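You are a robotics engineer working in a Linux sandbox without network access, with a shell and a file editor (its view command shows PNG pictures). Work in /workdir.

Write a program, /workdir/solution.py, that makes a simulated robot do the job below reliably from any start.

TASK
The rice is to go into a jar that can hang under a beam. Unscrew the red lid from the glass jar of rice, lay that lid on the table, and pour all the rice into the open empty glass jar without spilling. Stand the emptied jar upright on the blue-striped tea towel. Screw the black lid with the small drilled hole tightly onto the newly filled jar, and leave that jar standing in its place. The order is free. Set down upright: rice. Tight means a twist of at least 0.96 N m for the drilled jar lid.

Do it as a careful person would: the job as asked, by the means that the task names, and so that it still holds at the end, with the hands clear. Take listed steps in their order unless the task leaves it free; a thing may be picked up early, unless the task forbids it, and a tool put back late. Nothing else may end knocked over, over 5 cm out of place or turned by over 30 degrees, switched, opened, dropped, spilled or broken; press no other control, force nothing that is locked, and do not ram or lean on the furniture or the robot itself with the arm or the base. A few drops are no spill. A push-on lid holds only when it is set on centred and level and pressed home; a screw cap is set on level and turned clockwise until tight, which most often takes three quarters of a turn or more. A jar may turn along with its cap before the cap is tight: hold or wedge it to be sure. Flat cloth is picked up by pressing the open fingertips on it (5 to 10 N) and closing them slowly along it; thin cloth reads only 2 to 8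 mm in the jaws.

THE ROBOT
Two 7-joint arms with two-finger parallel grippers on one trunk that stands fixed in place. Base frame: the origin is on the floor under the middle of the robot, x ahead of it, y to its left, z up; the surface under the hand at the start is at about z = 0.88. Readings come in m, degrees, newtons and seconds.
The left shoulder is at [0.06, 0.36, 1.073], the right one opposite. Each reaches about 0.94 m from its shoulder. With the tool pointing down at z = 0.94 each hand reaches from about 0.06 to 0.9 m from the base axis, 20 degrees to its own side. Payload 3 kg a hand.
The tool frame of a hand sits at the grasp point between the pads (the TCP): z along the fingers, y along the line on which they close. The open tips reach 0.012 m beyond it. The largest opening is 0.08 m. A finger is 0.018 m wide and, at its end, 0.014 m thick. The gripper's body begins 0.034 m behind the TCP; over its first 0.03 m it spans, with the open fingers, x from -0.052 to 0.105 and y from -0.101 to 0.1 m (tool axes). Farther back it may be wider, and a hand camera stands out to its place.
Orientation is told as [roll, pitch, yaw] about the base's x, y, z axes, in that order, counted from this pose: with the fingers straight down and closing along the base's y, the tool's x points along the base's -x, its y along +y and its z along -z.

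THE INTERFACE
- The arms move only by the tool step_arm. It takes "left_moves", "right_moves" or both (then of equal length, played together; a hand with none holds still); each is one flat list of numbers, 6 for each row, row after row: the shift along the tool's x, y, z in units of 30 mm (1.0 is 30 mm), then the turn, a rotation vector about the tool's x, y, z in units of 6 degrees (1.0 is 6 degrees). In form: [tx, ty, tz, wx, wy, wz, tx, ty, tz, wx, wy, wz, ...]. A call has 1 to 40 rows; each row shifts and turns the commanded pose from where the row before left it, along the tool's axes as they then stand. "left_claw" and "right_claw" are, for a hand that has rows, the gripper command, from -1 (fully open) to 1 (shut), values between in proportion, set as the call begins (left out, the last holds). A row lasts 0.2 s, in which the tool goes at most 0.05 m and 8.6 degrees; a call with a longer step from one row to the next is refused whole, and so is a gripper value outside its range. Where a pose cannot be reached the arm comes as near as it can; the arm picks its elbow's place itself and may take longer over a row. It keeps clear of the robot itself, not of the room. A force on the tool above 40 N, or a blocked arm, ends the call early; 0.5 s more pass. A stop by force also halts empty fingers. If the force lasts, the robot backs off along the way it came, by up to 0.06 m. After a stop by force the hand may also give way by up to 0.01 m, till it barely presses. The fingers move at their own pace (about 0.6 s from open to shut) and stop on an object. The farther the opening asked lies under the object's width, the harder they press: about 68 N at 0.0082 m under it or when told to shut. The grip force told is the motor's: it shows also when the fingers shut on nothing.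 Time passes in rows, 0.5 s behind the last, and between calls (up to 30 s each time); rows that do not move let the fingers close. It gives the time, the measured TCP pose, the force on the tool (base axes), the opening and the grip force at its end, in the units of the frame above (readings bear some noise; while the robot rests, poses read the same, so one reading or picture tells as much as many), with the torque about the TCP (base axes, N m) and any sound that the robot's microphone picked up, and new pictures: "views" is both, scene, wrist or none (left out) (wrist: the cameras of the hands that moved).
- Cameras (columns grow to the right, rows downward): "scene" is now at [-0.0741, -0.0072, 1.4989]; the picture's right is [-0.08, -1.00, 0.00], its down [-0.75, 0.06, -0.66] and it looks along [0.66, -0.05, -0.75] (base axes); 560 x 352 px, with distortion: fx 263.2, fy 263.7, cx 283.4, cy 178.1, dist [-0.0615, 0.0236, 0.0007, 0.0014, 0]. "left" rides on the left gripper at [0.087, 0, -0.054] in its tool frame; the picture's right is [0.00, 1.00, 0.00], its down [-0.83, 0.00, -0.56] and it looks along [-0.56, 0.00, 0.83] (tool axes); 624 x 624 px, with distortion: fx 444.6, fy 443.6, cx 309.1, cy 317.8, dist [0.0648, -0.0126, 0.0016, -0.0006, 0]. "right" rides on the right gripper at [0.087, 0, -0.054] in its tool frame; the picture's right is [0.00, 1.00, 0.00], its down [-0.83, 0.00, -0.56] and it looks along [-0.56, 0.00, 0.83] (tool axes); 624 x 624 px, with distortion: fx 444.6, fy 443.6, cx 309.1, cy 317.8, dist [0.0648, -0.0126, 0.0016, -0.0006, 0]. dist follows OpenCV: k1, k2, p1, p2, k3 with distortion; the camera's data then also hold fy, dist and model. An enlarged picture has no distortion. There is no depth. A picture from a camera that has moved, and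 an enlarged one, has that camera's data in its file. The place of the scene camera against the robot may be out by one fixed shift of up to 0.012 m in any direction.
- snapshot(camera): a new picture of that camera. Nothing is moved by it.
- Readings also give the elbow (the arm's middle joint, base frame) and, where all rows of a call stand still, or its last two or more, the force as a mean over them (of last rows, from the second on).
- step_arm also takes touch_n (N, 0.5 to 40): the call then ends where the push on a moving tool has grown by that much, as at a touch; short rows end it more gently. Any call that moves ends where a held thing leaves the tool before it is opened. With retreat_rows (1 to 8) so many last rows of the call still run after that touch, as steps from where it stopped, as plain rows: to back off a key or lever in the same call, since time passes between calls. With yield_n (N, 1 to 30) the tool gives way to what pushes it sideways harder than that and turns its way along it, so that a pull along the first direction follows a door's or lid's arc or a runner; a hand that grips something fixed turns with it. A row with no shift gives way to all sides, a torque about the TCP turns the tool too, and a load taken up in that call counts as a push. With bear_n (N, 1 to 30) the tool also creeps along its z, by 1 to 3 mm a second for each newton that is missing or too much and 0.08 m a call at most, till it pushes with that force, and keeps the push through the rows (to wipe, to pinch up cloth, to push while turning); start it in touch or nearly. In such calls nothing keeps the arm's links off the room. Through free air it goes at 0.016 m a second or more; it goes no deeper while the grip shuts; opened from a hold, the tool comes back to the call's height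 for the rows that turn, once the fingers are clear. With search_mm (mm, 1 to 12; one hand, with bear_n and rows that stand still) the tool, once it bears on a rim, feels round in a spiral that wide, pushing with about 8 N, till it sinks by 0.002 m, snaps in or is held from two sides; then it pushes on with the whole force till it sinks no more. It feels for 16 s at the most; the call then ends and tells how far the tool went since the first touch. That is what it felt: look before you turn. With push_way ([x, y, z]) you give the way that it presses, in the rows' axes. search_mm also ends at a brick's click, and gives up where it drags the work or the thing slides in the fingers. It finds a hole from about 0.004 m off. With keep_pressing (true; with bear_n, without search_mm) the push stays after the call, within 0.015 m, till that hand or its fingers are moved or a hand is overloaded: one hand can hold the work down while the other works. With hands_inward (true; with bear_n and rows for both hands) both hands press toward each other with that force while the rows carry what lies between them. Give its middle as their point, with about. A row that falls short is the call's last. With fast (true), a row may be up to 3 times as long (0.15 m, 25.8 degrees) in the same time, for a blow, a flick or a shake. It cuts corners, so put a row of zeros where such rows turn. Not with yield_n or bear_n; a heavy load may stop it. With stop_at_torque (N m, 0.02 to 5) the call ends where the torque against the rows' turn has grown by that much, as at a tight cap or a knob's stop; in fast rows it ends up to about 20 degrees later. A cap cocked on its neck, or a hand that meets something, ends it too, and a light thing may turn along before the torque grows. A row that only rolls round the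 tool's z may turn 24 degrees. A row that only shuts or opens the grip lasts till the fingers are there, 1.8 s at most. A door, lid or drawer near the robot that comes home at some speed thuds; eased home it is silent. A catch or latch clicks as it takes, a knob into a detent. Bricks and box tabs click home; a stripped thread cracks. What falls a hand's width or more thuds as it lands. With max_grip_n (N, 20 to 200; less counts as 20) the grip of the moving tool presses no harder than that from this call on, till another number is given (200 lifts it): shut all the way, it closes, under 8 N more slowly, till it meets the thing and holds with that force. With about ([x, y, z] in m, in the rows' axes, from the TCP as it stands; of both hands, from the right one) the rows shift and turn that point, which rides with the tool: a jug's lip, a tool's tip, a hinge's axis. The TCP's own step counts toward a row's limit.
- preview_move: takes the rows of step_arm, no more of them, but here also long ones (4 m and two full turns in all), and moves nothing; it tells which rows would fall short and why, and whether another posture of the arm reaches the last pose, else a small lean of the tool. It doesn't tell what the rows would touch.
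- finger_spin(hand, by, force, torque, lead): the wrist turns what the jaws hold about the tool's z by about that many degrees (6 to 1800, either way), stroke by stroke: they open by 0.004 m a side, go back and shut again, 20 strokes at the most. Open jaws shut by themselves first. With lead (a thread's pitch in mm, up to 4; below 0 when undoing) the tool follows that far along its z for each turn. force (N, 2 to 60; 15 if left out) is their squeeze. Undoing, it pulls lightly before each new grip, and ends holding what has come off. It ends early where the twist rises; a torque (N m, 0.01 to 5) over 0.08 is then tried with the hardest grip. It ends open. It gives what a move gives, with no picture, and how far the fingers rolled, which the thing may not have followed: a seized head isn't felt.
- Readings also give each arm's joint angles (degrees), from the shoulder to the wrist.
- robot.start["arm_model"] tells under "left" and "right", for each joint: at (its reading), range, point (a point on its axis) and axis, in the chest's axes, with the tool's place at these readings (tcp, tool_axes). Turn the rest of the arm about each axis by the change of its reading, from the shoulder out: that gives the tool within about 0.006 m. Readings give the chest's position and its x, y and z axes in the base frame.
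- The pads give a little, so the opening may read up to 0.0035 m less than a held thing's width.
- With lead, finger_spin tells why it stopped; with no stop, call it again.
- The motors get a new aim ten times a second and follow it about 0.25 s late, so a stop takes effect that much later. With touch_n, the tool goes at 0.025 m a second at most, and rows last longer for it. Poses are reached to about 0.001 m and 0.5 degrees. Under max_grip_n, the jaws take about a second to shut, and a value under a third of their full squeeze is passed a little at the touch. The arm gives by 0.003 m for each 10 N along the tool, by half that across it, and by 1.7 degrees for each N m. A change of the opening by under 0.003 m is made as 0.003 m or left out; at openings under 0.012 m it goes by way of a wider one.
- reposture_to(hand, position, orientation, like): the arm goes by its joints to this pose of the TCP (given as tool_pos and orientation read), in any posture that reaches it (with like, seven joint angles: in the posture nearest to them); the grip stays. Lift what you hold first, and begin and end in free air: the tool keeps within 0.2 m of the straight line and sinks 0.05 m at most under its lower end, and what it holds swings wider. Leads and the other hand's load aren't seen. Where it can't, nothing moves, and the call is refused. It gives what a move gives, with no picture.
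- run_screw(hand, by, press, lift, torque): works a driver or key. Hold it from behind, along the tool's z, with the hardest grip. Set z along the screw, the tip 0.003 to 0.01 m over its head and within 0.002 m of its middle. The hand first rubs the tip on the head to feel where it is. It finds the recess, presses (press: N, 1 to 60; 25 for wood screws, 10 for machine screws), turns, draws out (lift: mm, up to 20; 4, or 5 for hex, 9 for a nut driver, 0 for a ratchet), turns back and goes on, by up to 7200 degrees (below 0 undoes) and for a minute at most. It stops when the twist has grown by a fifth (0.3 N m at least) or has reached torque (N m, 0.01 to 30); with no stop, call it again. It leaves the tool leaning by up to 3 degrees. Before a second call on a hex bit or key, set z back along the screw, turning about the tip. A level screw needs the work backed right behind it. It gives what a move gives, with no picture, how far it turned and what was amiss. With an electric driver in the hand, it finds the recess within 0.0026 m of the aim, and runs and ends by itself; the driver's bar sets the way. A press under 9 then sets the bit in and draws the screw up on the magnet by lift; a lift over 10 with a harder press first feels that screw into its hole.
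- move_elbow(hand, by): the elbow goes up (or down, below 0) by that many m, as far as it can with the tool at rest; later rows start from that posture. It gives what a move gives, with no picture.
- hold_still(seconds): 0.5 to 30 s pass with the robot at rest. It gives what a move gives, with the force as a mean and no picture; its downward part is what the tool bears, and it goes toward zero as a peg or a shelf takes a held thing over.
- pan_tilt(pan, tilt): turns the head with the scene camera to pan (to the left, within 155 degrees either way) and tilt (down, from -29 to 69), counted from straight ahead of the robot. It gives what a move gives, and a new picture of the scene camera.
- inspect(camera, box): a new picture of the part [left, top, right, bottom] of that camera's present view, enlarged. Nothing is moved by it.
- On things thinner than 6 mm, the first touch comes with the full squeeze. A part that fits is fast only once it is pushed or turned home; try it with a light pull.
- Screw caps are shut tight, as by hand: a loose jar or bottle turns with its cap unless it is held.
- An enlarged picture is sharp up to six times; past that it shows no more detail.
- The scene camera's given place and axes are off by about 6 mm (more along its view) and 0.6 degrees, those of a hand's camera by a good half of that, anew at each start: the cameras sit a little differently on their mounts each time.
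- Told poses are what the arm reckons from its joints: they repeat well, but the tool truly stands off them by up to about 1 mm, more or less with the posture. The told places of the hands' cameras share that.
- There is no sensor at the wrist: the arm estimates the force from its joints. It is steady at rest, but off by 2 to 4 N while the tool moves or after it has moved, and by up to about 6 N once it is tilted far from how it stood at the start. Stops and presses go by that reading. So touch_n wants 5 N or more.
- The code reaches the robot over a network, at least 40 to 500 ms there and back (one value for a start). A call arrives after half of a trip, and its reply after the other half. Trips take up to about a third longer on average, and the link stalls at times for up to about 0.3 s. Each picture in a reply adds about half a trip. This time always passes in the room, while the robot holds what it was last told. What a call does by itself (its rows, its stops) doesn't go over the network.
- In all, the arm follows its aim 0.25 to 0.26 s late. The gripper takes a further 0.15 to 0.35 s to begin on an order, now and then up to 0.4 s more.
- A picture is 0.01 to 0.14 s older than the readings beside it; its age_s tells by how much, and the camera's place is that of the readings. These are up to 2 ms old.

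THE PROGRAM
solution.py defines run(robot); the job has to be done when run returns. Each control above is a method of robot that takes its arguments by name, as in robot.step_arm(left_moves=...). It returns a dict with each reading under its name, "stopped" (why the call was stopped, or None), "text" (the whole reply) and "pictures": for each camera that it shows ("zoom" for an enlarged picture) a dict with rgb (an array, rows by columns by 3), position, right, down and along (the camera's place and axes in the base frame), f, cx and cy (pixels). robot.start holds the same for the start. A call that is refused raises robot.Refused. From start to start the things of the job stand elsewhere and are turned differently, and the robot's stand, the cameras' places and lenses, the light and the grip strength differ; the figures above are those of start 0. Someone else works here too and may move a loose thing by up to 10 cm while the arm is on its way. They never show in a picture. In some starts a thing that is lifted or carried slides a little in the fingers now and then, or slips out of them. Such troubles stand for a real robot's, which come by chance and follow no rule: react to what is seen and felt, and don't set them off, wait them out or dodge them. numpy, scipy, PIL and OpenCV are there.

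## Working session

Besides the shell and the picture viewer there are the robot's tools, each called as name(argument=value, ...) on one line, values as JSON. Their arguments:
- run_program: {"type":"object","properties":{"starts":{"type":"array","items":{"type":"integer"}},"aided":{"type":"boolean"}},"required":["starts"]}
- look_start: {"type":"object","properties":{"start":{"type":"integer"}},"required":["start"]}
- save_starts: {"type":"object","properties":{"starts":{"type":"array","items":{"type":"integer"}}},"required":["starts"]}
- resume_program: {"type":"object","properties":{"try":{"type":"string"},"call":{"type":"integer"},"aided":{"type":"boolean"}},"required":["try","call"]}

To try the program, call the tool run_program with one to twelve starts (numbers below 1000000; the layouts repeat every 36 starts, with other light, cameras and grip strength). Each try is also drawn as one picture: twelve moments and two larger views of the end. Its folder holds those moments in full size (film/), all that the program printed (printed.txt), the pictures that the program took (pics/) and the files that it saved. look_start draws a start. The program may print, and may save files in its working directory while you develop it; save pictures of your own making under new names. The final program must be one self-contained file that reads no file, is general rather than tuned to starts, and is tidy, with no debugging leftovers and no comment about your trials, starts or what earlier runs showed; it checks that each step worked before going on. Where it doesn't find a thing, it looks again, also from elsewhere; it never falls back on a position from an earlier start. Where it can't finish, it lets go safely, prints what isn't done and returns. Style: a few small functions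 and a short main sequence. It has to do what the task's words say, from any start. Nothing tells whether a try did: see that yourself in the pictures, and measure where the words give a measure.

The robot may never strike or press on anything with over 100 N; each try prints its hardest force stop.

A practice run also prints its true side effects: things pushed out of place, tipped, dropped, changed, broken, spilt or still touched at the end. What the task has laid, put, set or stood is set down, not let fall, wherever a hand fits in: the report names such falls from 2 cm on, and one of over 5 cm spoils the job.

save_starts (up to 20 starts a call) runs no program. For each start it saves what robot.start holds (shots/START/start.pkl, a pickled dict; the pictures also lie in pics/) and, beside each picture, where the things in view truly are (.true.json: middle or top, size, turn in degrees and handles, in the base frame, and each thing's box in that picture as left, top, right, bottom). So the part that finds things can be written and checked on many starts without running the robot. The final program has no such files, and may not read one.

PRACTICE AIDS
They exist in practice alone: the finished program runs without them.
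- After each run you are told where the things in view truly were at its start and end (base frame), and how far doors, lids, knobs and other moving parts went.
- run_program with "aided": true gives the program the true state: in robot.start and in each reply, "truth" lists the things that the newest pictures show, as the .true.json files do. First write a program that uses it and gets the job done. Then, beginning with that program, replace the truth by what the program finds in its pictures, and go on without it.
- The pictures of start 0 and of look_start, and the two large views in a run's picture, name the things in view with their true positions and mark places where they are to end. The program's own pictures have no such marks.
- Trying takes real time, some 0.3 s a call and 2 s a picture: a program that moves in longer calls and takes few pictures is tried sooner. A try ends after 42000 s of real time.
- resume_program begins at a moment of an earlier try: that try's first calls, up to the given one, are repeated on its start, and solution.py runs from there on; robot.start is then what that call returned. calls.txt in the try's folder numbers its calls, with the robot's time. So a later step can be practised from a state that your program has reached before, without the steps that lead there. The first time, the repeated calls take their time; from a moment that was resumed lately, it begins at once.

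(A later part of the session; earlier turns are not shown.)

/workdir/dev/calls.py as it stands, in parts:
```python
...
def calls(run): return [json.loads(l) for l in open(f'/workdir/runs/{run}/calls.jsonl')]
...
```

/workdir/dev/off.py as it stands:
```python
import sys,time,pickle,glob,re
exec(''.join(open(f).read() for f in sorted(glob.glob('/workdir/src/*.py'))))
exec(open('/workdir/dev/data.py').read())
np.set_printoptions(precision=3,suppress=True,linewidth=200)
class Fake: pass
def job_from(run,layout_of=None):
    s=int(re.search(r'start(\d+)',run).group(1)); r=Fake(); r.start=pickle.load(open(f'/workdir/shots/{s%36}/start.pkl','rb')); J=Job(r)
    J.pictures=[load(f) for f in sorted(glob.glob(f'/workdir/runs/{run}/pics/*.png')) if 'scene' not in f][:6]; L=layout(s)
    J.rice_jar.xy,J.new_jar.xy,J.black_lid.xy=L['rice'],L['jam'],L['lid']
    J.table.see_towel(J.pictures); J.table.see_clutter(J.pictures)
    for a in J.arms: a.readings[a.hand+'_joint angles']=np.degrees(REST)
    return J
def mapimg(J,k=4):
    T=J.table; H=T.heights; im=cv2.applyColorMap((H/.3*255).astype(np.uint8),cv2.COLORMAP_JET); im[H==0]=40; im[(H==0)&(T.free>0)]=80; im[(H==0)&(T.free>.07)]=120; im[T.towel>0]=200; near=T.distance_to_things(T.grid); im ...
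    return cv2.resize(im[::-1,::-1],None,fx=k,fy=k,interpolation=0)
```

```bash
cd /workdir; cat src/5_job.py
```

```text
# ---------------------------------------------------------------- the job

def best(options, what):
    """The cheapest of some tuples that begin with a plan."""
    return first(sorted(options, key=lambda option: option[0].cost), what)


def first(options, what):
    for option in options:
        return option
    raise Trouble(f"there is no clear way to {what}")


class Job:
    """The two arms, the things on the table, and what is done with them."""

    def __init__(self, robot):
        readings = dict(robot.start)
        self.arms = [Arm(robot, hand, readings) for hand in ("left", "right")]
        self.rice_jar = Thing("rice jar", "red", CLOSED_HEIGHT)
        self.new_jar = Thing("second jar", "glass", JAR_HEIGHT)
        self.red_lid = Thing("red lid", "red", LID_HEIGHT)
        self.black_lid = Thing("black lid", "black", LID_HEIGHT)
        self.table = Table([self.rice_jar, self.new_jar, self.red_lid, self.black_lid])
        self.new_jar_place = None
        self.holder = None      # the arm that holds a jar from the side
        self.course = None      # the places that it is to pass over
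        self.screwed = 0.0

    # ---- moving about

    def other(self, arm):
        return self.arms[arm is self.arms[0]]

    def carrier(self, thing):
        return next((arm for arm in self.arms if arm.load is thing), None)

    def room(self, arm, but=(), other_postures=None):
        other = self.other(arm)
        postures = other.posture[None] if other_postures is None else np.array(other_postures)
        return Room(arm.links, self.table, other.links.balls(postures), but)

    def here(self, arm):
        return [Plan([[arm.pose]], [arm.posture])]

    def travel(self, arm, posture):
        if np.abs(arm.posture - posture).max() > 0.12:
            arm.travel(posture, self.room(arm))

    def start_plan(self, arm, plan):
        self.travel(arm, plan.postures[0])
        arm.move(plan.legs[0][0])

    def rest(self, arm):
        """Set down what the hand carries, let go and take it out of the way."""
        if arm.load:
            with contextlib.suppress(Trouble):
                self.carry(arm, self.table.free_spots(arm.pose[:2, 3], 24))
        if arm.load:
            self.set_down(arm)
        if arm.read("width") < 0.078 or height_of(arm.pose) < 0.2:
            arm.jaws(False)
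        if height_of(arm.pose) < 0.2:
            arm.move(*drawing_back(arm.pose))
        self.travel(arm, REST)

    def withdraw(self):
        """Rest both hands, the upper one first."""
        for arm in sorted(self.arms, key=lambda arm: arm.pose[2, 2]):
            for _ in range(ATTEMPTS):
                with contextlib.suppress(Trouble, arm.robot.Refused):
                    self.rest(arm)
                    break

    # ---- looking

    def look(self, arm, thing):
        """Measure a thing in a new picture; return how far it is from where it was thought to be."""
        picture, grid = arm.picture(), level_grid(thing.xy, 0.16, 0.0005)
        apart = self.table.distance_to_things(grid, [thing]) > 0.05
        match, xy = max(locate(picture, grid, thing, raised, apart) for raised in {-arm.camera_doubt, 0, arm.camera_doubt})
        if match < SURE:
            thing.xy = None
            self.table.blind.append(arm.pose)
            raise Trouble(f"the {thing.name} is not where it was")
        shift, thing.xy = np.linalg.norm(xy - thing.xy), np.array(xy)
        return shift

    def confirm(self, arm, thing, slack=0.012):
        if self.look(arm, thing) > slack:
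            raise Trouble(f"the {thing.name} has moved")

    def survey(self, lookout):
        """Pictures of the table by each hand, from a lookout and from the side."""
        pictures = []
        self.withdraw()
        for arm in self.arms:
            for posture in (lookout, REST):
                self.travel(arm, posture)
                pictures.append(arm.picture())
        return pictures

    def hover(self, thing, arms, plan_for=plan_reach):
        """Bring the hand that has the best plan for a thing over it."""
        plan, arm = best([(plan, arm) for arm in arms for plan in plan_for(self.room(arm, [thing], [REST]), thing)],
                         f"reach the {thing.name}")
        self.rest(self.other(arm))
        self.start_plan(arm, plan)
        return arm

    def find(self, thing):
        """Search the table for a thing that has no known place, and check each guess from nearby."""
        for lookout in LOOKOUTS[::-1]:
            if thing.xy is None:
                for thing.xy in self.table.guesses(self.survey(lookout), thing):
                    with contextlib.suppress(Trouble):
                        self.look(self.hover(thing, self.arms), thing)
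                        return
                    thing.xy = None
        if thing.xy is None:
            raise Trouble(f"the {thing.name} is not to be found")

    def check(self, thing):
        """Look at a thing from above, and search for it if it is not there."""
        with contextlib.suppress(Trouble):
            self.look(self.hover(thing, self.arms), thing)
        self.find(thing)

    def calibrate(self, arm, thing):
        """Find how far the hand camera is off: that error turns with the hand, the thing does not."""
        self.confirm(self.hover(thing, [arm], plan_looking_round), thing, 0.02)
        poses, pictures = looking_round(arm.pose), []
        for pose in poses:
            arm.move(pose, turn=8)
            pictures.append(arm.picture())
        arm.camera_error, arm.camera_doubt = arm.camera_error + camera_error(pictures, poses, thing), 0

    # ---- handling

    def pick(self, arm, thing, grip):
        """Take a thing by its top, from the hand's place over it."""
        self.confirm(arm, thing)
        goal = from_above(thing.xy, grip.height, heading_of(arm.pose[:3, 0]))
        arm.move(at_height(goal, thing.top + 0.04), at_height(goal, thing.top + 0.03))
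        arm.move(goal, reach=0.004, touch_n=8)
        if height_of(arm.pose) > grip.height + 0.003:
            raise Trouble(f"the fingers did not get round the {thing.name}")
        arm.jaws(True)
        arm.load, arm.grip, thing.xy = thing, grip, None

    def carry(self, arm, spots):
        """Bring the hand's load over one of the spots, an early one in the list if it can."""
        plans = (plan for i in range(0, len(spots), 8)
                 for plan in plan_set_down(self.here(arm), self.room(arm), spots[i:i + 8], arm.grip))
        arm.move(*first(plans, f"set the {arm.load.name} down").legs[1])

    def set_down(self, arm):
        arm.touch_down(arm.grip.height)
        arm.load.xy = (arm.pose @ [0, 0, HOLD_SHORT, 1])[:2]
        arm.jaws(False)
        arm.move(*drawing_back(arm.pose))

    def shift(self, thing, grip, spots):
        """Carry a thing by its top to one of the spots."""
        arm = self.hover(thing, self.arms, lambda room, thing: plan_set_down(plan_pick(room, thing, grip), room, spots, grip))
        self.pick(arm, thing, grip)
        self.carry(arm, spots)
        self.set_down(arm)
        self.check(thing)

    def plan_hold(self, jar):
        """Ways to hold a jar for all that is still to be done with it: (plan, holder, the other hand's plan)."""
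        found = []
        for holder, twister in (self.arms, self.arms[::-1]):
            room = self.room(holder, [jar], [REST])
            holds = plan_grasp(room, jar.xy)
            tops = {id(hold.postures[1]): plan_reach(self.room(twister, [jar], hold.postures[1:2]), jar, TWISTING,
                                                     [heading_of(hold.legs[0][0][:3, 2])]) for hold in holds}
            holds = [hold for hold in holds if tops[id(hold.postures[1])]]
            if jar is self.rice_jar:
                holds = plan_set_down(plan_pour(holds, room, self.new_jar.xy), room, self.table.towel_spots(), BY_SIDE)
            for hold in holds[:12]:
                top = tops[id(hold.postures[1])][0]
                found.append((Plan(hold.legs, hold.postures, hold.cost + top.cost), holder, top))
        return found

    def ease(self, jar, xy):
        """How many good ways there would be to hold a jar at xy."""
        place, jar.xy = jar.xy, xy
        found = self.plan_hold(jar)
        jar.xy = place
        return sum(np.exp(-plan.cost / 10) for plan, _, _ in found)

    def relocate(self, jar):
        """Carry a jar to the free place where it is easiest to hold."""
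        if jar is self.new_jar and self.new_jar_place is None:
            self.new_jar_place = jar.xy
        spots = [spot for spot in self.table.free_spots(EASY_PLACE, 8, [jar]) if np.linalg.norm(spot - jar.xy) > 0.03]
        self.shift(jar, BY_NECK, sorted(spots, key=lambda spot: -self.ease(jar, spot))[:1])

    def bring_in_reach(self, jar):
        """The best way to hold a jar; if there is none, it is first carried to a better place."""
        found = self.plan_hold(jar)
        if not found:
            self.relocate(jar)
        return best(found or self.plan_hold(jar), f"hold the {jar.name}")

    def hold(self, jar):
        """Take a jar from the side while the other hand watches it from above."""
        self.find(jar)
        hold, holder, top = self.bring_in_reach(jar)
        twister, heading = self.other(holder), heading_of(hold.legs[0][0][:3, 2])
        self.rest(twister)
        self.start_plan(holder, hold)
        self.confirm(holder, jar)
        holder.move(hold.legs[1][0])
        self.start_plan(twister, top)
        self.confirm(twister, jar)
        holder.move(from_side(jar.xy, heading, back=0.05), from_side(jar.xy, heading), reach=0.01)
        holder.jaws(True)
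        self.confirm(twister, jar)
        self.holder, self.course = holder, holder.links.balls(np.array(hold.postures))[:, FOREARM:, :2]
        return twister, heading

    def regrip(self, arm, jar, heading):
        """Take a jar's lid afresh."""
        arm.jaws(False)
        arm.move(from_above(jar.xy, max(LID_GRIP, height_of(arm.pose)), heading), turn=8)
        arm.move(from_above(jar.xy, LID_GRIP, heading), reach=0.005)
        arm.jaws(True)

    def plan_watched_pours(self, holder):
        """Yield plans to pour from the held jar, each with one for the free hand to watch the second jar."""
        target, room = self.new_jar, self.room(holder, [self.rice_jar])
        for pour in plan_set_down(plan_pour(self.here(holder), room, target.xy), room, self.table.towel_spots(), BY_SIDE):
            postures = [pour.postures[1][None]]
            for pose in pour.legs[2][:len(TILTS)]:
                postures.append(holder.links.follow(postures[-1], pose[None], 4)[0])
            blockers = holder.links.balls(postures[LAST_LOOK], BY_SIDE.balls)[0]
            for view in plan_watch(self.room(self.other(holder), other_postures=np.vstack(postures)), target, blockers):
                yield pour, view

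    def tip(self, holder, view, width):
        """Empty the held jar into the one beside it, aiming anew at each tilt, and right it again."""
        beside, place, slip = holder.pose, self.new_jar.xy, np.eye(4)
        try:
            holder.move(*tipping(beside, place, TILTS[:LAST_LOOK]), turn=4)
            self.start_plan(self.other(holder), view)
            self.confirm(self.other(holder), self.new_jar, 0.009)
            for stage in range(LAST_LOOK, len(TILTS)):
                slip = slip_of(holder, slip, holder.read("width") > width + 0.001)
                holder.move(*tipping(beside, place, TILTS[stage - 1:stage + 1]) @ slip, turn=1.2)
            holder.call("hold_still", seconds=1.5)
        finally:
            tilt = np.degrees(np.arccos(holder.pose[2, 0]))
            holder.move(*tipping(beside, place, [at for at in TILTS[:0:-1] if at < tilt] + [0]) @ slip)

    # ---- the steps

    def look_round(self):
        pictures, things = self.survey(LOOKOUTS[0]), [self.rice_jar, self.black_lid, self.new_jar]
        for thing in things:
            thing.xy = next(self.table.guesses(pictures, thing))
        self.table.see_towel(pictures)
        if self.table.towel.max() < 0.07:
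            raise Trouble("the towel is not to be found")
        self.table.see_clutter(pictures)
        for thing in things[:2]:
            self.check(thing)
        for arm in self.arms:
            shoulder = arm.links.points[0, :2]
            self.calibrate(arm, min(things[:2], key=lambda thing: abs(np.linalg.norm(thing.xy - shoulder) - 0.45)))
        self.check(self.new_jar)

    def unscrew(self):
        jar = self.rice_jar
        if jar.colour != "red":
            return
        self.find(self.new_jar)
        if not all(plan_reach(self.room(arm, other_postures=[REST]), self.new_jar) for arm in self.arms):
            self.bring_in_reach(self.new_jar)
        twister, heading = self.hold(jar)
        twister.move(from_above(jar.xy, jar.top + 0.03, heading - STROKE))
        for stroke in range(10):
            self.regrip(twister, jar, heading - STROKE)
            twister.step([[0, 0, 0, 0, 0, -STROKE / 42]] * 14)
            if stroke and not twister.move(shifted(twister.pose, 0.012 * UP), reach=0.003, touch_n=8) and twister.holds:
                jar.colour, jar.top, twister.load, twister.grip = "glass", JAR_HEIGHT, self.red_lid, BY_EDGE
                return twister.move(at_height(twister.pose, jar.top + CARRY_LIFT + 0.02))
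        raise Trouble("the red lid does not come off")

    def lay_lid(self):
        lid, arm = self.red_lid, self.carrier(self.red_lid)
        if arm:
            spots = self.table.free_spots(arm.links.points[0, :2], 40)
            self.carry(arm, sorted(spots, key=lambda spot: np.linalg.norm(self.course - spot, axis=-1).min() < 0.11))
            self.set_down(arm)
            arm.move(at_height(arm.pose, lid.top + LOOK_HEIGHT))
            self.confirm(arm, lid)
        else:
            self.find(lid)
            self.shift(lid, BY_EDGE, self.table.free_spots(lid.xy, 6, [lid]))

    def pour(self):
        jar, target = self.rice_jar, self.new_jar
        self.find(target)
        if not (self.holder and self.holder.holds):
            self.hold(jar)
        holder, watcher = self.holder, self.other(self.holder)
        self.rest(watcher)
        plan, view = next(self.plan_watched_pours(holder), (None, None))
        if plan is None:
            self.withdraw()
            self.relocate(jar)
            raise Trouble("there was no clear way to pour from that place")
        holder.load, holder.grip, jar.xy = jar, BY_SIDE, None
        width = holder.read("width")
        holder.move(*plan.legs[1])
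        self.tip(holder, view, width)
        if not shows_rice(watcher.picture(), target.xy):
            self.table.blind.append(watcher.pose)
            raise Trouble("no rice shows in the second jar")

    def stand_on_towel(self):
        jar, holder = self.rice_jar, self.carrier(self.rice_jar)
        if holder:
            self.rest(self.other(holder))
            self.carry(holder, self.table.towel_spots())
            self.set_down(holder)
            self.check(jar)
        else:
            self.table.see_towel(self.survey(LOOKOUTS[0]))
            self.find(jar)
            self.shift(jar, BY_NECK, self.table.towel_spots())
        self.table.see_towel([arm.picture() for arm in self.arms])
        if not self.table.on_towel(jar.xy):
            raise Trouble("the emptied jar is not on the towel")

    def set_lid_on(self):
        jar, lid = self.new_jar, self.black_lid
        jar.colour, jar.top = "glass", JAR_HEIGHT
        self.find(jar)
        self.find(lid)
        arm = self.hover(lid, self.arms, lambda room, lid: plan_cap(plan_pick(room, lid, BY_EDGE), room.without(jar), jar))
        self.pick(arm, lid, BY_EDGE)
        arm.move(*first(plan_cap(self.here(arm), self.room(arm, [jar]), jar), "bring the black lid").legs[1])
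        self.confirm(arm, jar, 0.03)
        arm.move(placed(arm.pose, jar.xy, jar.top + 0.03, 0))
        arm.touch_down(LID_GRIP)
        if height_of(arm.pose) > LID_GRIP + 0.006:
            arm.seat()
        arm.jaws(False)
        jar.colour, jar.top = "black", CLOSED_HEIGHT
        arm.move(at_height(arm.pose, jar.top + LOOK_HEIGHT))
        self.look(arm, jar)

    def tighten(self):
        jar = self.new_jar
        twister, heading = self.hold(jar)
        twister.move(from_above(jar.xy, jar.top + 0.03, heading + STROKE))
        for stroke in range(9):
            self.regrip(twister, jar, heading + STROKE)
            if stroke == 4:
                twister.seat()
            start, slack = twister.pose, self.holder.read("wrist_torque")[2]
            stopped = twister.step([[0, 0, 0, 0, 0, STROKE / 84]] * 28, bear_n=8, stop_at_torque=TIGHT)
            self.screwed += np.degrees(spin_between(twister.pose, start)[2])
            if self.screwed > 75 and (stopped or abs(self.holder.read("wrist_torque")[2] - slack) > 1.15):
                return self.withdraw()
        raise Trouble("the black lid does not get tight")

    def put_back(self):
        self.check(self.new_jar)
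        if self.new_jar_place is not None:
            self.shift(self.new_jar, BY_NECK, [self.new_jar_place])
        self.withdraw()


def run(robot):
    warnings.filterwarnings("ignore", message="Gimbal lock")
    job = Job(robot)
    steps = [("finding the things", job.look_round),
             ("unscrewing the red lid", job.unscrew),
             ("laying the red lid on the table", job.lay_lid),
             ("pouring the rice", job.pour),
             ("standing the emptied jar on the towel", job.stand_on_towel),
             ("setting the black lid on", job.set_lid_on),
             ("tightening the black lid", job.tighten),
             ("leaving the filled jar in its place", job.put_back)]
    for index, (name, step) in enumerate(steps):
        for _ in range(ATTEMPTS):
            try:
                step()
                break
            except (Trouble, robot.Refused) as trouble:
                print(f"While {name}: {trouble}.")
                job.withdraw()
        else:
            print("Not done:", "; ".join(name for name, _ in steps[index:]))
            return
    print("Done.")
```

```bash
cd /workdir; cat dev/wrap.py; cat dev/sum.py; ls runs | tail -15; cat dev/slides.py; cat dev/left.py
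```

```text
# ---- dev harness (never in the final file)
import time as _time, traceback as _tb
_run=run
class _Spy:
    def __init__(s,r): s._r=r; s.start=r.start; s.Refused=r.Refused; s.T={}; s.K={}; s.n=0; s.t=0; s.f=open('log.txt','w'); s.j=open('calls.jsonl','w'); s.note(r.start,'start',{})
    def log(s,*a): print(s.n,'t=%.0f'%s.t,*a,file=s.f,flush=True)
    def dump(s,name,k,o): print(__import__('json').dumps(dict(n=s.n,name=name,args=k,**{a:b for a,b in o.items() if a not in('pictures','arm_model')}),default=lambda x:np.asarray(x).tolist()),file=s.j,flush=True)
    def note(s,o,name,k):
        s.t=o.get('t',s.t); s.o=o
        for t in o.get('truth',[]) or []:
            if 'jar' in t['name'] or 'towel' in t['name']:
                old=s.T.get(t['name']); s.T[t['name']]=t
                if old and (np.abs(np.subtract(old['centre'],t['centre'])).max()>.0025 or abs(old.get('tilt',0)-t.get('tilt',0))>2):
                    rel=''
                    for a in _J.arms if _J else []:
                        if a.hand+'_tool_pos' in o:
                            R=Rotation.from_euler('xyz',o[a.hand+'_orientation'],degrees=True).as_matrix()*[-1,1,-1]; d=R.T@(np.array(t['centre'])-o[a.hand+'_tool_pos'])
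                            if np.linalg.norm(d)<.09: rel+=f' in {a.hand} {np.round(d*1e3).astype(int)}'
                    key=np.array([int(x) for x in __import__('re').findall(r'-?\d+',rel)][:3] or [99]*3); last=s.K.get(t['name']); s.K[t['name']]=key
                    if not rel or last is None or np.abs(key-last).max()>1 : s.log('   moved',t['name'],t['centre'],'tilt',t.get('tilt'),rel or 'FREE (was %s)'%old['centre'])
        if name=='step_arm' and ('stop_at_torque' in k or 'touch_n' in k or 'bear_n' in k or o['stopped']):
            h='left' if 'left_moves' in k else 'right'; g='right' if h=='left' else 'left'; L=s.T.get('drilled jar lid',{}); J=s.T.get('jam jar',{})
            s.log('  ',h,{a:b for a,b in k.items() if 'moves' not in a},o[h+'_tool_pos'],'F',o[h+'_contact_force'],'Tz',o[h+'_wrist_torque'][2],o[g+'_wrist_torque'][2],'w',o[h+'_width'],'g',o[h+'_grip_force'],(o['stopped'] or '')[20:110],*(('lid',L.get('yaw'),L.get('centre'),'jar',J.get('yaw')) if 'bear_n' in k else ()))
    def __getattr__(s,name):
        def f(**k):
            try: o=getattr(s._r,name)(**k)
            except s.Refused as e: s.log('REFUSED',name,str(e)[:200]); s.dump(name,k,{'refused':str(e)}); raise
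            s.n+=1; s.dump(name,k,o); s.note(o,name,k); return o
        return f
_J=None
_NAMES={'rice jar':'rice jar','second jar':'jam jar','red lid':'jar lid','black lid':'drilled jar lid'}
def run(robot):
    S=_Spy(robot); np.set_printoptions(precision=4,suppress=True,linewidth=200)
    def trace(cls,name):
        f=getattr(cls,name)
        def g(self,*a,**k):
            global _J
            if cls is Job: _J=self
            t0=_time.time()
            if name not in('look','plan_hold'): S.log(name,*[getattr(x,'name',None) or getattr(x,'hand','') for x in a])
            try: r=f(self,*a,**k)
            except Trouble as e: S.log('  !!',name,e,'%.2f'%_peak[-1] if name=='look' else ''); raise
            if name=='look':
                T=S.T.get(_NAMES[a[1].name]); S.log('  look',a[0].hand,a[1].name,a[1].xy,'shift %.1f'%(r*1e3),'match %.2f'%max(_peak[-(3 if a[0].camera_doubt else 1):]),'err',T and np.round((a[1].xy-T['centre'][:2])*1e3,1),'tool',T and np.round((a[1].xy-T['centre'][:2])@a[0].pose[:2,:2]*1e3,1))
            if name=='plan_hold': S.log('  plan_hold',a[0].name,a[0].xy,len(r),[(x[1].hand,round(heading_of(x[0].legs[0][0][:3,2])),round(x[0].cost,1)) for x in sorted(r,key=lambda x:x[0].cost)[:2]],'%.0fs'%(_time.time()-t0))
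            if name=='calibrate': S.log('  camera_error',a[0].camera_error*1e3)
            return r
        setattr(cls,name,g)
    global peak
    _peak=[0]; _p=peak
    def peak(g,s):
        r=_p(g,s); _peak.append(r[1]); return r
    global slip_of
    _rh=slip_of
    def slip_of(arm,last,w):
        r=_rh(arm,last,w); T=S.T.get('rice jar'); ht=np.degrees(np.arccos(arm.pose[2,0]))
        S.log('  slip','%.0f,%.1f'%(r[0,3]*1e3,heading_of(r[:3,0])),'at %.0f'%ht,'true',T and '%.0f,%.0f'%(-(np.linalg.inv(arm.pose)@[*T['centre'],1])[0]*1e3,T['tilt']-ht),'w',arm.read('width')); return r
    if not hasattr(Job,'_t'):
        Job._t=1
        for n in 'look plan_hold relocate calibrate pick carry set_down shift check hold survey look_round unscrew lay_lid pour stand_on_towel set_lid_on tighten put_back withdraw'.split():
            if hasattr(Job,n): trace(Job,n)
    try: _run(S)
    except Exception: S.log(_tb.format_exc()); print(_tb.format_exc()[-600:])
"""short digest of runs: python3 dev/sum.py 031"""
import sys,glob,re,json,numpy as np
for run in sorted(r for a in sys.argv[1:] for r in glob.glob(f'/workdir/runs/{a}*')):
    L=open(run+'/log.txt').read().split('\n'); print('==',run.split('/')[-1],L[-2].split()[:2])
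    cal=[i for i,l in enumerate(L) if 'camera_error' in l]; looks=[(l,float(re.search(r'match (\S+)',l)[1])) for l in L[cal[-1] if cal else 0:] if '  look ' in l]
    print('  cam',[re.search(r'\[.*\]',L[i])[0] for i in cal],'min match',min([m for _,m in looks],default=0),'errs',' '.join('%.0f'%np.hypot(*map(float,m[1].split())) for l,_ in looks for m in [re.search(r'err \[(.*?)\]',l)] if m))
    print('  slips',' '.join(m[1]+'/'+m[2] for l in L for m in [re.search(r'  slip (\S+) at \d+ true (\S+)',l)] if m))
    for l in L:
        if '!!' in l or 'REFUSED' in l or 'FREE' in l or 'Traceback' in l or ' shift ' in l and 'look' not in l or 'search_mm' in l or 'torque grew' in l: print('  ',re.sub(r"\{'bear_n.*?\} ",'',l)[:170].replace('; the commanded pose is now the measured one',''))
    C=[json.loads(l) for l in open(run+'/calls.jsonl')]
    S={x for c in C for x in c.get('text','').split('\n') if re.search('sound|thud|crack|click',x)}
    if S: print('   sounds',S)
033_start79
033_start80
033_start81
033_start82
033_start83
033_start86
034_start86
034_start88
034_start89
034_start91
034_start92
034_start93
034_start94
034_start95
034_start96
import json,glob,sys,numpy as np
from scipy.spatial.transform import Rotation
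np.set_printoptions(precision=1,suppress=True,linewidth=200)
for run in sorted(r for a in sys.argv[1:] for r in glob.glob(f'/workdir/runs/{a}*')):
    try: C=[json.loads(l) for l in open(run+'/calls.jsonl')]
    except FileNotFoundError: continue
    last={}; carried=0; t0=0
    for c in C:
        if 'left_tool_pos' not in c: continue
        T={t['name']:t for t in c.get('truth',[]) or []}
        for h in('left','right'):
            R=Rotation.from_euler('xyz',c[h+'_orientation'],degrees=True).as_matrix()*[-1,1,-1]
            for n,t in T.items():
                if 'jar' not in n: continue
                d=R.T@(np.array(t['centre'])-c[h+'_tool_pos'])*1e3; key=(h,n)
                if not(.055<c[h+'_width']<.077) or np.linalg.norm(d)>65 or (abs(R[2,2])>.7 and 'lid' not in n and d[2]>60) or (abs(R[2,2])<.7 and 'lid' in n) or ('lid' in n and np.linalg.norm(d)>20): last.pop(key,None); continue
                ht=np.degrees(np.arccos(np.clip(R[2,0] if abs(R[2,2])<.7 else -R[2,2],-1,1))); dt=t.get('tilt',0)-ht
                if key in last and (np.abs(d-last[key][0]).max()>2.6 or abs(dt-last[key][1])>3):
                    print(run[-11:],c['n'],c['name'][:8],'t',round(c['t']),h,n,'d',last[key][0],'->',d,'dtilt %.0f->%.0f at %.0f'%(last[key][1],dt,ht),'w %.1f->%.1f'%(last[key][2]*1e3,c[h+'_width']*1e3),'z',c[h+'_tool_pos'][2])
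                last[key]=(d,dt,c[h+'_width'])
"""crop of the emptied jar on the towel for each run given"""
import sys,json,glob,os,re,numpy as np
from PIL import Image,ImageDraw
ims=[]
for run in sys.argv[1:]:
    log=open(f'runs/{run}/log.txt').read()
    C=[json.loads(l) for l in open(f'runs/{run}/calls.jsonl')]
    pics=sorted(glob.glob(f'runs/{run}/pics/*_left.png')+glob.glob(f'runs/{run}/pics/*_right.png'))
    pics=[p for p in pics if not os.path.basename(p).startswith('000')]
    snaps=[c for c in C if c['name']=='snapshot']
    m=re.search(r'stand_on_towel.*?\n(\d+) t=\d+ +look \w+ rice jar \[ *(\S+) +([^\s\]]+)',log,re.S)
    if not m: continue
    i=[c['n'] for c in snaps].index(int(m[1])); p=pics[i]; d=json.load(open(p[:-4]+'.json'))
    d=d.get('camera',d) if isinstance(d.get('camera'),dict) else d
    r=np.array([float(m[2]),float(m[3]),.91])-d['position']; u=d['cx']+d['f']*(r@d['right'])/(r@d['along']); v=d['cy']+d['f']*(r@d['down'])/(r@d['along'])
    im=Image.open(p).convert('RGB').crop((int(u-100),int(v-60),int(u+100),int(v+140))).resize((440,440),Image.LANCZOS); ImageDraw.Draw(im).text((3,3),run,fill='yellow'); ims.append(im)
n=min(4,len(ims)); o=Image.new('RGB',(440*n,440*((len(ims)+n-1)//n)))
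for i,m in enumerate(ims): o.paste(m,(i%n*440,i//n*440))
o.save('dev/v.png')
```

```bash
cd /workdir; cat dev/rimview.py
```

```text
exec(open('/workdir/dev/cal.py').read().split("if __name__")[0])
def samples(runs):
  for run in sorted(r for a in runs for r in glob.glob(f'/workdir/runs/{a}*')):
    log=open(run+'/log.txt').read(); S={x['n']:x for x in snaps_of(run)}
    E={h:np.array((list(map(float,e.split()))+[0])[:3])/1e3 for h,e in zip(('left','right'),re.findall(r'camera_error \[(.*?)\]',log)[-2:])}
    for m in re.finditer(r'^(\d+) t=\d+ +(rim_height|slip) (\S+)',log,re.M):
        x=S[int(m[1])]; p=load(x['file']); p['position']=p['position']-x['pose'][:3,:3]@E[x['hand']]; T=x['truth']['rice jar']
        ht=np.degrees(np.arccos(x['pose'][2,0])); d=(np.linalg.inv(x['pose'])@[*T['centre'],1])[:3]
        yield run[-11:]+x['file'][-14:-4],p,x['pose'],ht,d,T['tilt']-ht
if __name__=='__main__':
  out=[]
  for name,p,pose,ht,d,roll in samples(sys.argv[1:]):
    if ht<30: continue
    a=np.linspace(0,2*np.pi,240)[None]; r=np.arange(.02,.04,.0002)[:,None]
    pts=np.dstack([d[0]+.0625+0*a*r,d[1]+r*np.sin(a),d[2]+r*np.cos(a)])@pose[:3,:3].T+pose[:3,3]
    c=colours_at(p,pts)[0]; c[[42,54],::8]=(255,0,0); out.append(c)
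  out=out[:10]; cv2.imwrite('dev/v.png',cv2.resize(np.vstack([np.hstack(out[i:i+2]) for i in range(0,10,2)])[...,::-1]*1.4,None,fx=2,fy=2).clip(0,255).astype(np.uint8))
```

```bash
cd /workdir; python3 dev/sum.py 034_start91 034_start94; python3 dev/slides.py 034_start91; grep -n -i "stand_on_towel" -A22 runs/034_start94/log.txt | cut -c1-220
```

```text
== 034_start91 ['244', 't=471']
  cam ['[ 2.5131  3.503  -4.    ]', '[ 0.4874 -3.3435 -2.    ]'] min match 0.52 errs 1 1 0 1 0 0 2 1 1 1 2 4 1 1 1
  slips 10,0.0/35,0 14,0.0/36,0 18,0.0/36,0 18,0.0/36,-0 18,3.0/36,0 18,3.0/35,-0 18,3.0/36,0
   129 t=232    moved drilled jar lid [0.436, 0.148, 0.885] tilt 0 FREE (was [0.39, 0.14, 0.885])
   173 t=329   !! pick the black lid has moved 
   173 t=329   !! set_lid_on the black lid has moved 
   228 t=442    right [0.4657, -0.0761, 1.0071] F [1.1, -0.8, -0.1] Tz -0.11 0.31 w 0.068 g 68.1 ight hand): the torque grew by the amount asked; the commanded pose is now t
== 034_start94 ['285', 't=620']
  cam ['[-7.8325  2.0137  2.    ]', '[2.2213 3.0867 2.    ]'] min match 0.55 errs 1 2 0 0 1 0 1 1 0 1 1 2 1 1 1
  slips 0,0.0/-1,0 0,0.0/-0,-0 0,0.0/-0,-0 0,0.0/-0,-1 0,0.0/-0,-0 0,0.0/0,-1 0,0.0/0,0
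   165 t=346   !! set_down the left arm did not get through: stopped in row 5 (left hand): the force on the tool passed its limit at 40 N (the readings are from after the st
   165 t=346   !! stand_on_towel the left arm did not get through: stopped in row 5 (left hand): the force on the tool passed its limit at 40 N (the readings are from after 
   194 t=404 shift rice jar  
   229 t=500    right [0.2543, -0.0084, 1.0133] F [-2.5, 2.1, 4.6] Tz 0.1 0.0 w 0.0684 g 68.4  lid -88.0 [0.254, -0.008, 1.005] jar -146.0
   267 t=586    right [0.2532, -0.0088, 1.0078] F [-0.6, -1.3, 1.4] Tz -0.08 -0.07 w 0.0663 g 67.7 ight hand): the torque grew by the amount asked; the commanded pose is now
034_start91 129 step_arm t 232 left rice jar d [1.  0.2 4.2] -> [-35.3  -0.3   4.1] dtilt 0->-0 at 0 w 68.4->69.5 z 0.9823
42:157 t=324 stand_on_towel
43-162 t=334 carry left 
44-163 t=339 set_down left
45-164 t=344    left {'touch_n': 6} [0.5819, 0.1493, 0.9421] F [0.3, 0.6, -0.8] Tz -0.08 -0.18 w 0.0686 g 66.2 eft hand): the force on the tool changed by as much as was asked; the commanded pose now l
46-165 t=346    left {'touch_n': 6} [0.582, 0.149, 0.9408] F [1.1, -0.5, -0.6] Tz -0.08 -0.15 w 0.0684 g 64.4 ft hand): the force on the tool passed its limit at 40 N (the readings are from after the 
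47-165 t=346   !! set_down the left arm did not get through: stopped in row 5 (left hand): the force on the tool passed its limit at 40 N (the readings are from after the stop); the commanded pose is now the measured one
48:165 t=346   !! stand_on_towel the left arm did not get through: stopped in row 5 (left hand): the force on the tool passed its limit at 40 N (the readings are from after the stop); the commanded pose is now the measur
49-165 t=346 withdraw
50-165 t=346 carry left 
51-166 t=350 set_down left
52-167 t=356    left {'touch_n': 6} [0.4307, 0.1903, 0.9394] F [3.0, -0.3, 4.1] Tz -0.35 -0.04 w 0.0684 g 65.0 eft hand): the force on the tool changed by as much as was asked; the commanded pose now l
53-168 t=357    left {'touch_n': 6} [0.4304, 0.1904, 0.9394] F [2.0, 0.0, 4.4] Tz -0.24 -0.06 w 0.0684 g 65.3 ft hand): the force on the tool changed by as much as was asked; the commanded pose now li
54:174 t=370 stand_on_towel
55-174 t=370 survey 
56-174 t=370 withdraw
57-194 t=404 shift rice jar  
58-197 t=415 pick right rice jar 
59-198 t=415   look right rice jar [0.4284 0.1879] shift 1.0 match 0.66 err [0.4 0.9] tool [ 0.4 -0.9]
60-200 t=421    right {'touch_n': 8} [0.4284, 0.1886, 0.9968] F [-1.5, -1.2, 0.7] Tz 0.0 -0.04 w 0.0796 g 0.0 
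61-201 t=423 carry right 
62-202 t=427    moved rice jar [0.58, 0.149, 0.974] tilt 0  in right [-1  1 62]
63-202 t=427 set_down right
64-203 t=431    moved rice jar [0.58, 0.15, 0.944] tilt 0  in right [-1  0 60]
65-203 t=431    right {'touch_n': 6} [0.5807, 0.1504, 1.0036] F [0.4, 1.4, -2.4] Tz 0.04 -0.22 w 0.0595 g 67.0 ight hand): the force on the tool changed by as much as was asked; the commanded pose now 
66-204 t=433    right {'touch_n': 6} [0.5807, 0.1506, 1.0031] F [0.8, 0.8, -0.8] Tz 0.09 -0.22 w 0.0595 g 67.9 ght hand): the force on the tool changed by as much as was asked; the commanded pose now l
67-206 t=438 check rice jar
68-212 t=449   look left rice jar [0.5812 0.1506] shift 0.5 match 0.74 err [1.2 0.6] tool [1.1 0.8]
69-214 t=449 set_lid_on
70-219 t=462 pick right black lid 
71-220 t=462   look right black lid [0.34 0.09] shift 3.9 match 0.65 err [-0.  0.] tool [-0. -0.]
72-222 t=467    right {'touch_n': 8} [0.3399, 0.09, 0.8941] F [-0.4, -0.6, 0.6] Tz 0.23 0.07 w 0.0796 g 0.1 
73-224 t=475    moved drilled jar lid [0.248, -0.009, 1.136] tilt 0  in right [-1  0  8]
74-225 t=475   look right second jar [ 0.2497 -0.0083] shift 1.1 match 0.55 err [0.7 0.7] tool [ 1.  -0.3]
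75-227 t=481    right {'touch_n': 6} [0.2498, -0.0075, 1.0188] F [-1.0, -0.2, -0.2] Tz -0.22 0.08 w 0.0684 g 68.0 ight hand): the force on the tool changed by as much as was asked; the commanded pose now 
76-228 t=482    right {'touch_n': 6} [0.2499, -0.0081, 1.0185] F [-0.1, -0.5, -1.0] Tz -0.01 0.07 w 0.0684 g 67.3 ght hand): the force on the tool changed by as much as was asked; the commanded pose now l
```

```bash
cd /workdir; python3 - <<'E'
import json,glob
for run in sorted(glob.glob('runs/03[1-4]*')):
    try: C=[json.loads(l) for l in open(run+'/calls.jsonl')]
    except: continue
    seq=[];out=[]
    for i,c in enumerate(C):
        if c['name']=='step_arm' and c['args'].get('touch_n')==6 and 'stopped' in c:
            h='left' if 'left_moves' in c['args'] else 'right'
            if not seq: seq.append('%.1f:'%((C[i-1][h+'_tool_pos'][2]-.88)*1e3))
            seq.append('%.1f%s'%((c[h+'_tool_pos'][2]-.88)*1e3,'' if c['stopped'] and 'asked' in c['stopped'] else '!' if c['stopped'] else '~'))
        elif seq: out.append(' '.join(seq)); seq=[]
    print(run[5:],' | '.join(out))
C=[json.loads(l) for l in open('runs/034_start94/calls.jsonl')]
for c in C[163:167]: print(c['n'],c['name'],{k:(v if 'moves' not in k else (len(v)//6,v[:6])) for k,v in c['args'].items()},c['text'][:700])
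E
```

```text
031_start39 52.1: 12.5 12.5 | 51.5: 12.5 12.5 | 104.3: 63.1 63.1 | 155.0: 136.7 131.3 131.3
031_start49 154.0: 116.8 116.8 | 51.7: 12.7 12.7 | 103.3: 63.2 63.2 | 155.0: 131.8 131.8
031_start51 156.7: 116.7 116.7 | 51.7: 12.5 12.5 | 102.1: 64.4 64.4 | 155.1: 137.2 136.8
031_start54 156.9: 117.6 117.6 | 52.5: 12.6 12.4 | 101.4: 63.2 63.2 | 155.2: 131.5 131.5 | 157.0: 116.2 116.2
031_start65 52.9: 12.7 12.7 | 155.7: 117.3 117.3 | 101.8: 73.7 72.7
031_start71 51.2: 12.5 12.5 | 100.9: 63.3 63.3 | 154.4: 132.2 132.2
032_start42 52.9: 12.7 12.6 | 103.7: 62.5 62.4 | 155.4: 131.3 131.3
032_start65 51.6: 12.6 12.5 | 156.6: 121.2 121.2 | 104.4: 62.9 62.8 | 154.8: 136.4 132.5 132.7
032_start72 51.1: 12.5! | 51.5: 12.2 12.2 | 51.7: 12.2 12.2 | 102.9: 62.6 62.6 | 154.9: 137.4 137.4
032_start73 157.5: 117.3 117.3 | 53.5: 12.5 12.5 | 101.5: 67.0 67.0 | 155.0: 137.0 131.3 131.4
032_start74 51.4: 12.1 12.1 | 52.0: 11.7 11.7 | 101.6: 61.6 61.6 | 155.2: 133.8 131.6 131.6
032_start76 51.4: 12.6 12.7 | 101.7: 63.0 63.1 | 155.4: 131.7 131.7
033_start65 54.7: 14.4~ | 101.8: 63.2 63.2 | 153.6: 137.8 137.8
033_start74 157.5: 117.0 117.0 | 53.3: 13.5~ | 102.7: 62.4 62.2 | 154.4: 133.6 133.6
033_start79 53.0: 15.3~ | 103.2: 63.5 63.0 | 154.7: 133.6 133.5
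033_start80 54.0: 14.1~ | 102.4: 60.5 60.5 | 155.0: 132.6 132.6
033_start81 53.3: 13.6~ | 101.7: 65.6 65.5 | 155.2: 132.7 132.7
033_start82 54.3: 14.2~ | 101.7: 64.2 64.1 | 155.1: 133.5 133.5
033_start83 156.3: 116.8 116.8 | 52.8: 15.2~ | 101.7: 62.2 62.2 | 155.1: 138.7 138.7
033_start86 
034_start86 54.3: 14.0~ | 102.3: 62.9 62.8 | 154.9: 138.5 137.2
034_start88 53.3: 14.1~ | 101.3: 62.3 62.3 | 155.0: 133.3 133.2
034_start89 53.5: 13.0~ | 101.6: 63.0 63.0 | 154.9: 133.1 133.1
034_start91 53.4: 13.7~ | 101.3: 100.1 | 155.2: 132.7 132.6
034_start92 156.0: 118.1 118.1 | 54.2: 14.5~ | 101.4: 60.9 60.8 | 155.7: 138.3 132.5 132.6
034_start93 157.1: 117.0 116.9 | 54.1: 14.7~ | 103.5: 62.8 62.7 | 154.8: 133.2 133.2
034_start94 54.7: 14.8~ | 102.4: 62.1 60.8! | 101.5: 59.4 59.4 | 156.4: 123.6 123.1 | 156.2: 138.8 138.5
034_start95 53.0: 15.2~ | 101.3: 62.1 61.2 | 155.8: 133.0 132.9
034_start96 53.3: 13.7~ | 102.0: 62.2 62.2 | 155.0: 138.5 138.5
164 step_arm {'left_moves': (27, [-0.06469047125155318, 8.823850680128587e-05, 0.00032702644473710707, 5.272043094568544e-19, -2.6839134904571134e-18, 1.758378765378348e-18]), 'touch_n': 6} t: 344.5
left_tool_pos: [0.5819, 0.1493, 0.9421]
left_orientation: [-11.5, 89.7, 78.4]
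left_contact_force: [0.3, 0.6, -0.8]
left_wrist_torque: [0.19, -0.14, -0.08]
left_width: 0.0686
left_grip_force: 66.2
left_joint angles: [-1.5, 27.6, 2.1, 123.2, 89.6, 88.7, 29.2]
left_elbow: [0.279, 0.363, 1.3151]
right_tool_pos: [0.4834, -0.5569, 1.3402]
right_orientation: [-0.2, 0.1, 89.9]
right_contact_force: [0.9, -0.6, -1.3]
right_wrist_torque: [0.08, -0.04, -0.18]
right_width: 0.0796
right_grip_force: 0.0
right_joint angles: [-23.4, -12.2, -1.3, 92.2, -0.3, 99.7, -114.6]
right_elbow: [0.072, -0.3671, 1.399]
left joints allow a turn about the tool's z of: [230.0, -90.0]
chest position: [0.0001, -0.0,
165 step_arm {'left_moves': (7, [-0.05761825779139566, 6.014756120942266e-05, 0.00029563470838970635, -1.3081109521405324e-19, -1.1002235636203123e-17, -4.819821608975196e-19]), 'touch_n': 6} t: 346.2
left_tool_pos: [0.582, 0.149, 0.9408]
left_orientation: [-92.4, 89.9, -2.5]
left_contact_force: [1.1, -0.5, -0.6]
left_wrist_torque: [0.3, -0.14, -0.08]
left_width: 0.0684
left_grip_force: 64.4
left_joint angles: [-1.6, 28.0, 2.2, 123.0, 89.7, 89.0, 28.8]
left_elbow: [0.2812, 0.363, 1.3131]
right_tool_pos: [0.4833, -0.557, 1.3402]
right_orientation: [-0.2, 0.1, 89.9]
right_contact_force: [0.6, -0.4, -1.3]
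right_wrist_torque: [0.07, -0.03, -0.15]
right_width: 0.0796
right_grip_force: 0.1
right_joint angles: [-23.4, -12.2, -1.3, 92.2, -0.3, 99.7, -114.6]
right_elbow: [0.072, -0.3671, 1.399]
left joints allow a turn about the tool's z of: [230.0, -90.0]
chest position: [0.0, -0.0, 1.07
166 step_arm {'left_moves': (14, [0.4577770805425245, -0.0007982717061668273, 3.345749745956954e-05, -1.042907138321098e-19, 1.3034271702934112e-19, 1.590139050124445e-18])} t: 350.1
left_tool_pos: [0.43, 0.191, 0.9815]
left_orientation: [-97.3, 89.6, -37.2]
left_contact_force: [2.2, 0.1, 1.4]
left_wrist_torque: [0.3, -0.33, -0.21]
left_width: 0.0684
left_grip_force: 65.5
left_joint angles: [-4.5, 17.7, 0.7, 131.7, 60.0, 106.3, 25.8]
left_elbow: [0.234, 0.3729, 1.3489]
right_tool_pos: [0.4832, -0.557, 1.3402]
right_orientation: [-0.2, 0.1, 89.9]
right_contact_force: [0.4, -0.9, -1.1]
right_wrist_torque: [0.14, -0.1, -0.04]
right_width: 0.0796
right_grip_force: 0.0
right_joint angles: [-23.4, -12.2, -1.3, 92.2, -0.3, 99.7, -114.6]
right_elbow: [0.072, -0.3671, 1.399]
left joints allow a turn about the tool's z of: [230.0, -90.0]
chest position: [0.0, -0.0, 1.0732
167 step_arm {'left_moves': (26, [-0.06602403202734161, 0.0004572059929874861, -5.8569438495433466e-05, 6.214142170539666e-16, -5.8374759647291316e-18, 1.1012453793088878e-17]), 'touch_n': 6} t: 355.6
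left_tool_pos: [0.4307, 0.1903, 0.9394]
left_orientation: [-94.9, 89.5, -34.8]
left_contact_force: [3.0, -0.3, 4.1]
left_wrist_torque: [0.26, -0.4, -0.35]
left_width: 0.0684
left_grip_force: 65.0
left_joint angles: [-4.3, 23.7, 0.9, 130.2, 59.3, 103.8, 21.9]
left_elbow: [0.262, 0.3739, 1.3292]
right_tool_pos: [0.4832, -0.557, 1.3402]
right_orientation: [-0.2, 0.1, 89.9]
right_contact_force: [0.4, -1.0, -1.1]
right_wrist_torque: [0.15, -0.11, -0.04]
right_width: 0.0796
right_grip_force: 0.0
right_joint angles: [-23.4, -12.2, -1.3, 92.2, -0.3, 99.7, -114.6]
right_elbow: [0.072, -0.3671, 1.399]
left joints allow a turn about the tool's z of: [230.0, -100.0]
chest position: [0.0, -0.0, 
```

```bash
cd /workdir; cat dev/cal.py | head -30; ls dev
```

```text
"""replay every calibration of the given runs"""
exec(open('/workdir/dev/off.py').read())
import json
def snaps_of(run):
    C=[json.loads(l) for l in open(run+'/calls.jsonl')]; pics=[p for p in sorted(glob.glob(run+'/pics/*.png')) if '/000' not in p]; out=[]; last=None
    for c in C:
        if 'left_orientation' in c: last=c
        if c['name']=='snapshot':
            h=c['args']['camera']; R=Rotation.from_euler('xyz',last[h+'_orientation'],degrees=True).as_matrix()
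            out.append(dict(n=c['n'],hand=h,pose=make_pose(last[h+'_tool_pos'],-R[:,0],-R[:,2]),file=pics[len(out)],truth={t['name']:t for t in c.get('truth',[])}))
    return out
def calibrations(run):
    S=snaps_of(run)
    for m in re.finditer(r'^(\d+) t=\d+ calibrate (\w+) (.*?) *$',open(run+'/log.txt').read(),re.M):
        s=[x for x in S if x['n']>int(m[1])][1:5]
        name='drilled jar lid' if 'black' in m[3] else 'rice jar'; T=[x['truth'][name] for x in s if name in x['truth']]
        th=Thing(m[3],'black' if 'black' in m[3] else 'red',LID_HEIGHT if 'black' in m[3] else CLOSED_HEIGHT,np.array(T[0]['centre'][:2]))
        yield m[2],th,s
if __name__=='__main__':
  for run in sys.argv[1:]:
    for hand,th,s in calibrations('runs/'+run):
        pics=[load(x['file']) for x in s]; terms=np.vstack([np.hstack([np.eye(2),x['pose'][:2,:2]]) for x in s]); g=level_grid(th.xy,.07,.0005); print(run,hand,th.name,[x['file'][-13:-4] for x in s])
        for z in np.arange(-.016,.017,.004):
            ms,ps=zip(*(locate(p,g,th,z) for p in pics)); a=np.linalg.lstsq(terms,np.hstack(ps),rcond=None)[0]; r=(terms@a-np.hstack(ps))*1e3
            print('  %3.0f'%(z*1e3),np.round(ms,2),'miss %.1f'%np.linalg.norm(r),'err',np.round((a[:2]-th.xy)*1e3,1),'e',np.round(a[2:]*1e3,1),'seen(tool)',*[np.round((np.array(p)-th.xy)@x['pose'][:2,:2]*1e3,1) for p,x in zip(ps,s)])
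build.sh
cal.py
calls.py
casts.py
data.py
ed.py
exp_seat.py
grain.py
inhand.py
inhand2.py
kin0.py
left.py
lib0.py
lidcol.py
m0.png
m12.png
m18.png
m24.png
m30.png
m6.png
maps0.pkl
maps1.pkl
mont.py
o1.txt
o2.txt
off.py
p1.txt
p2.txt
pa1.txt
pa2.txt
plan_all.py
plan_diag.py
plan_test.py
post.py
probe.pkl
probe.py
prof.py
rimview.py
ring_dims.py
samples.pkl
slides.py
src_v1
src_v2
src_v3
sum.py
t1.py
t10.py
t11.py
t12.py
t13.py
t14.py
t15.py
t16.py
t17.pkl
t17.py
t2.py
t3.py
t4.py
t5.py
t6.py
t65.py
t7.py
t8.py
t86.py
t9.py
tile.py
towel.py
v.png
vis_test.py
wrap.py
```

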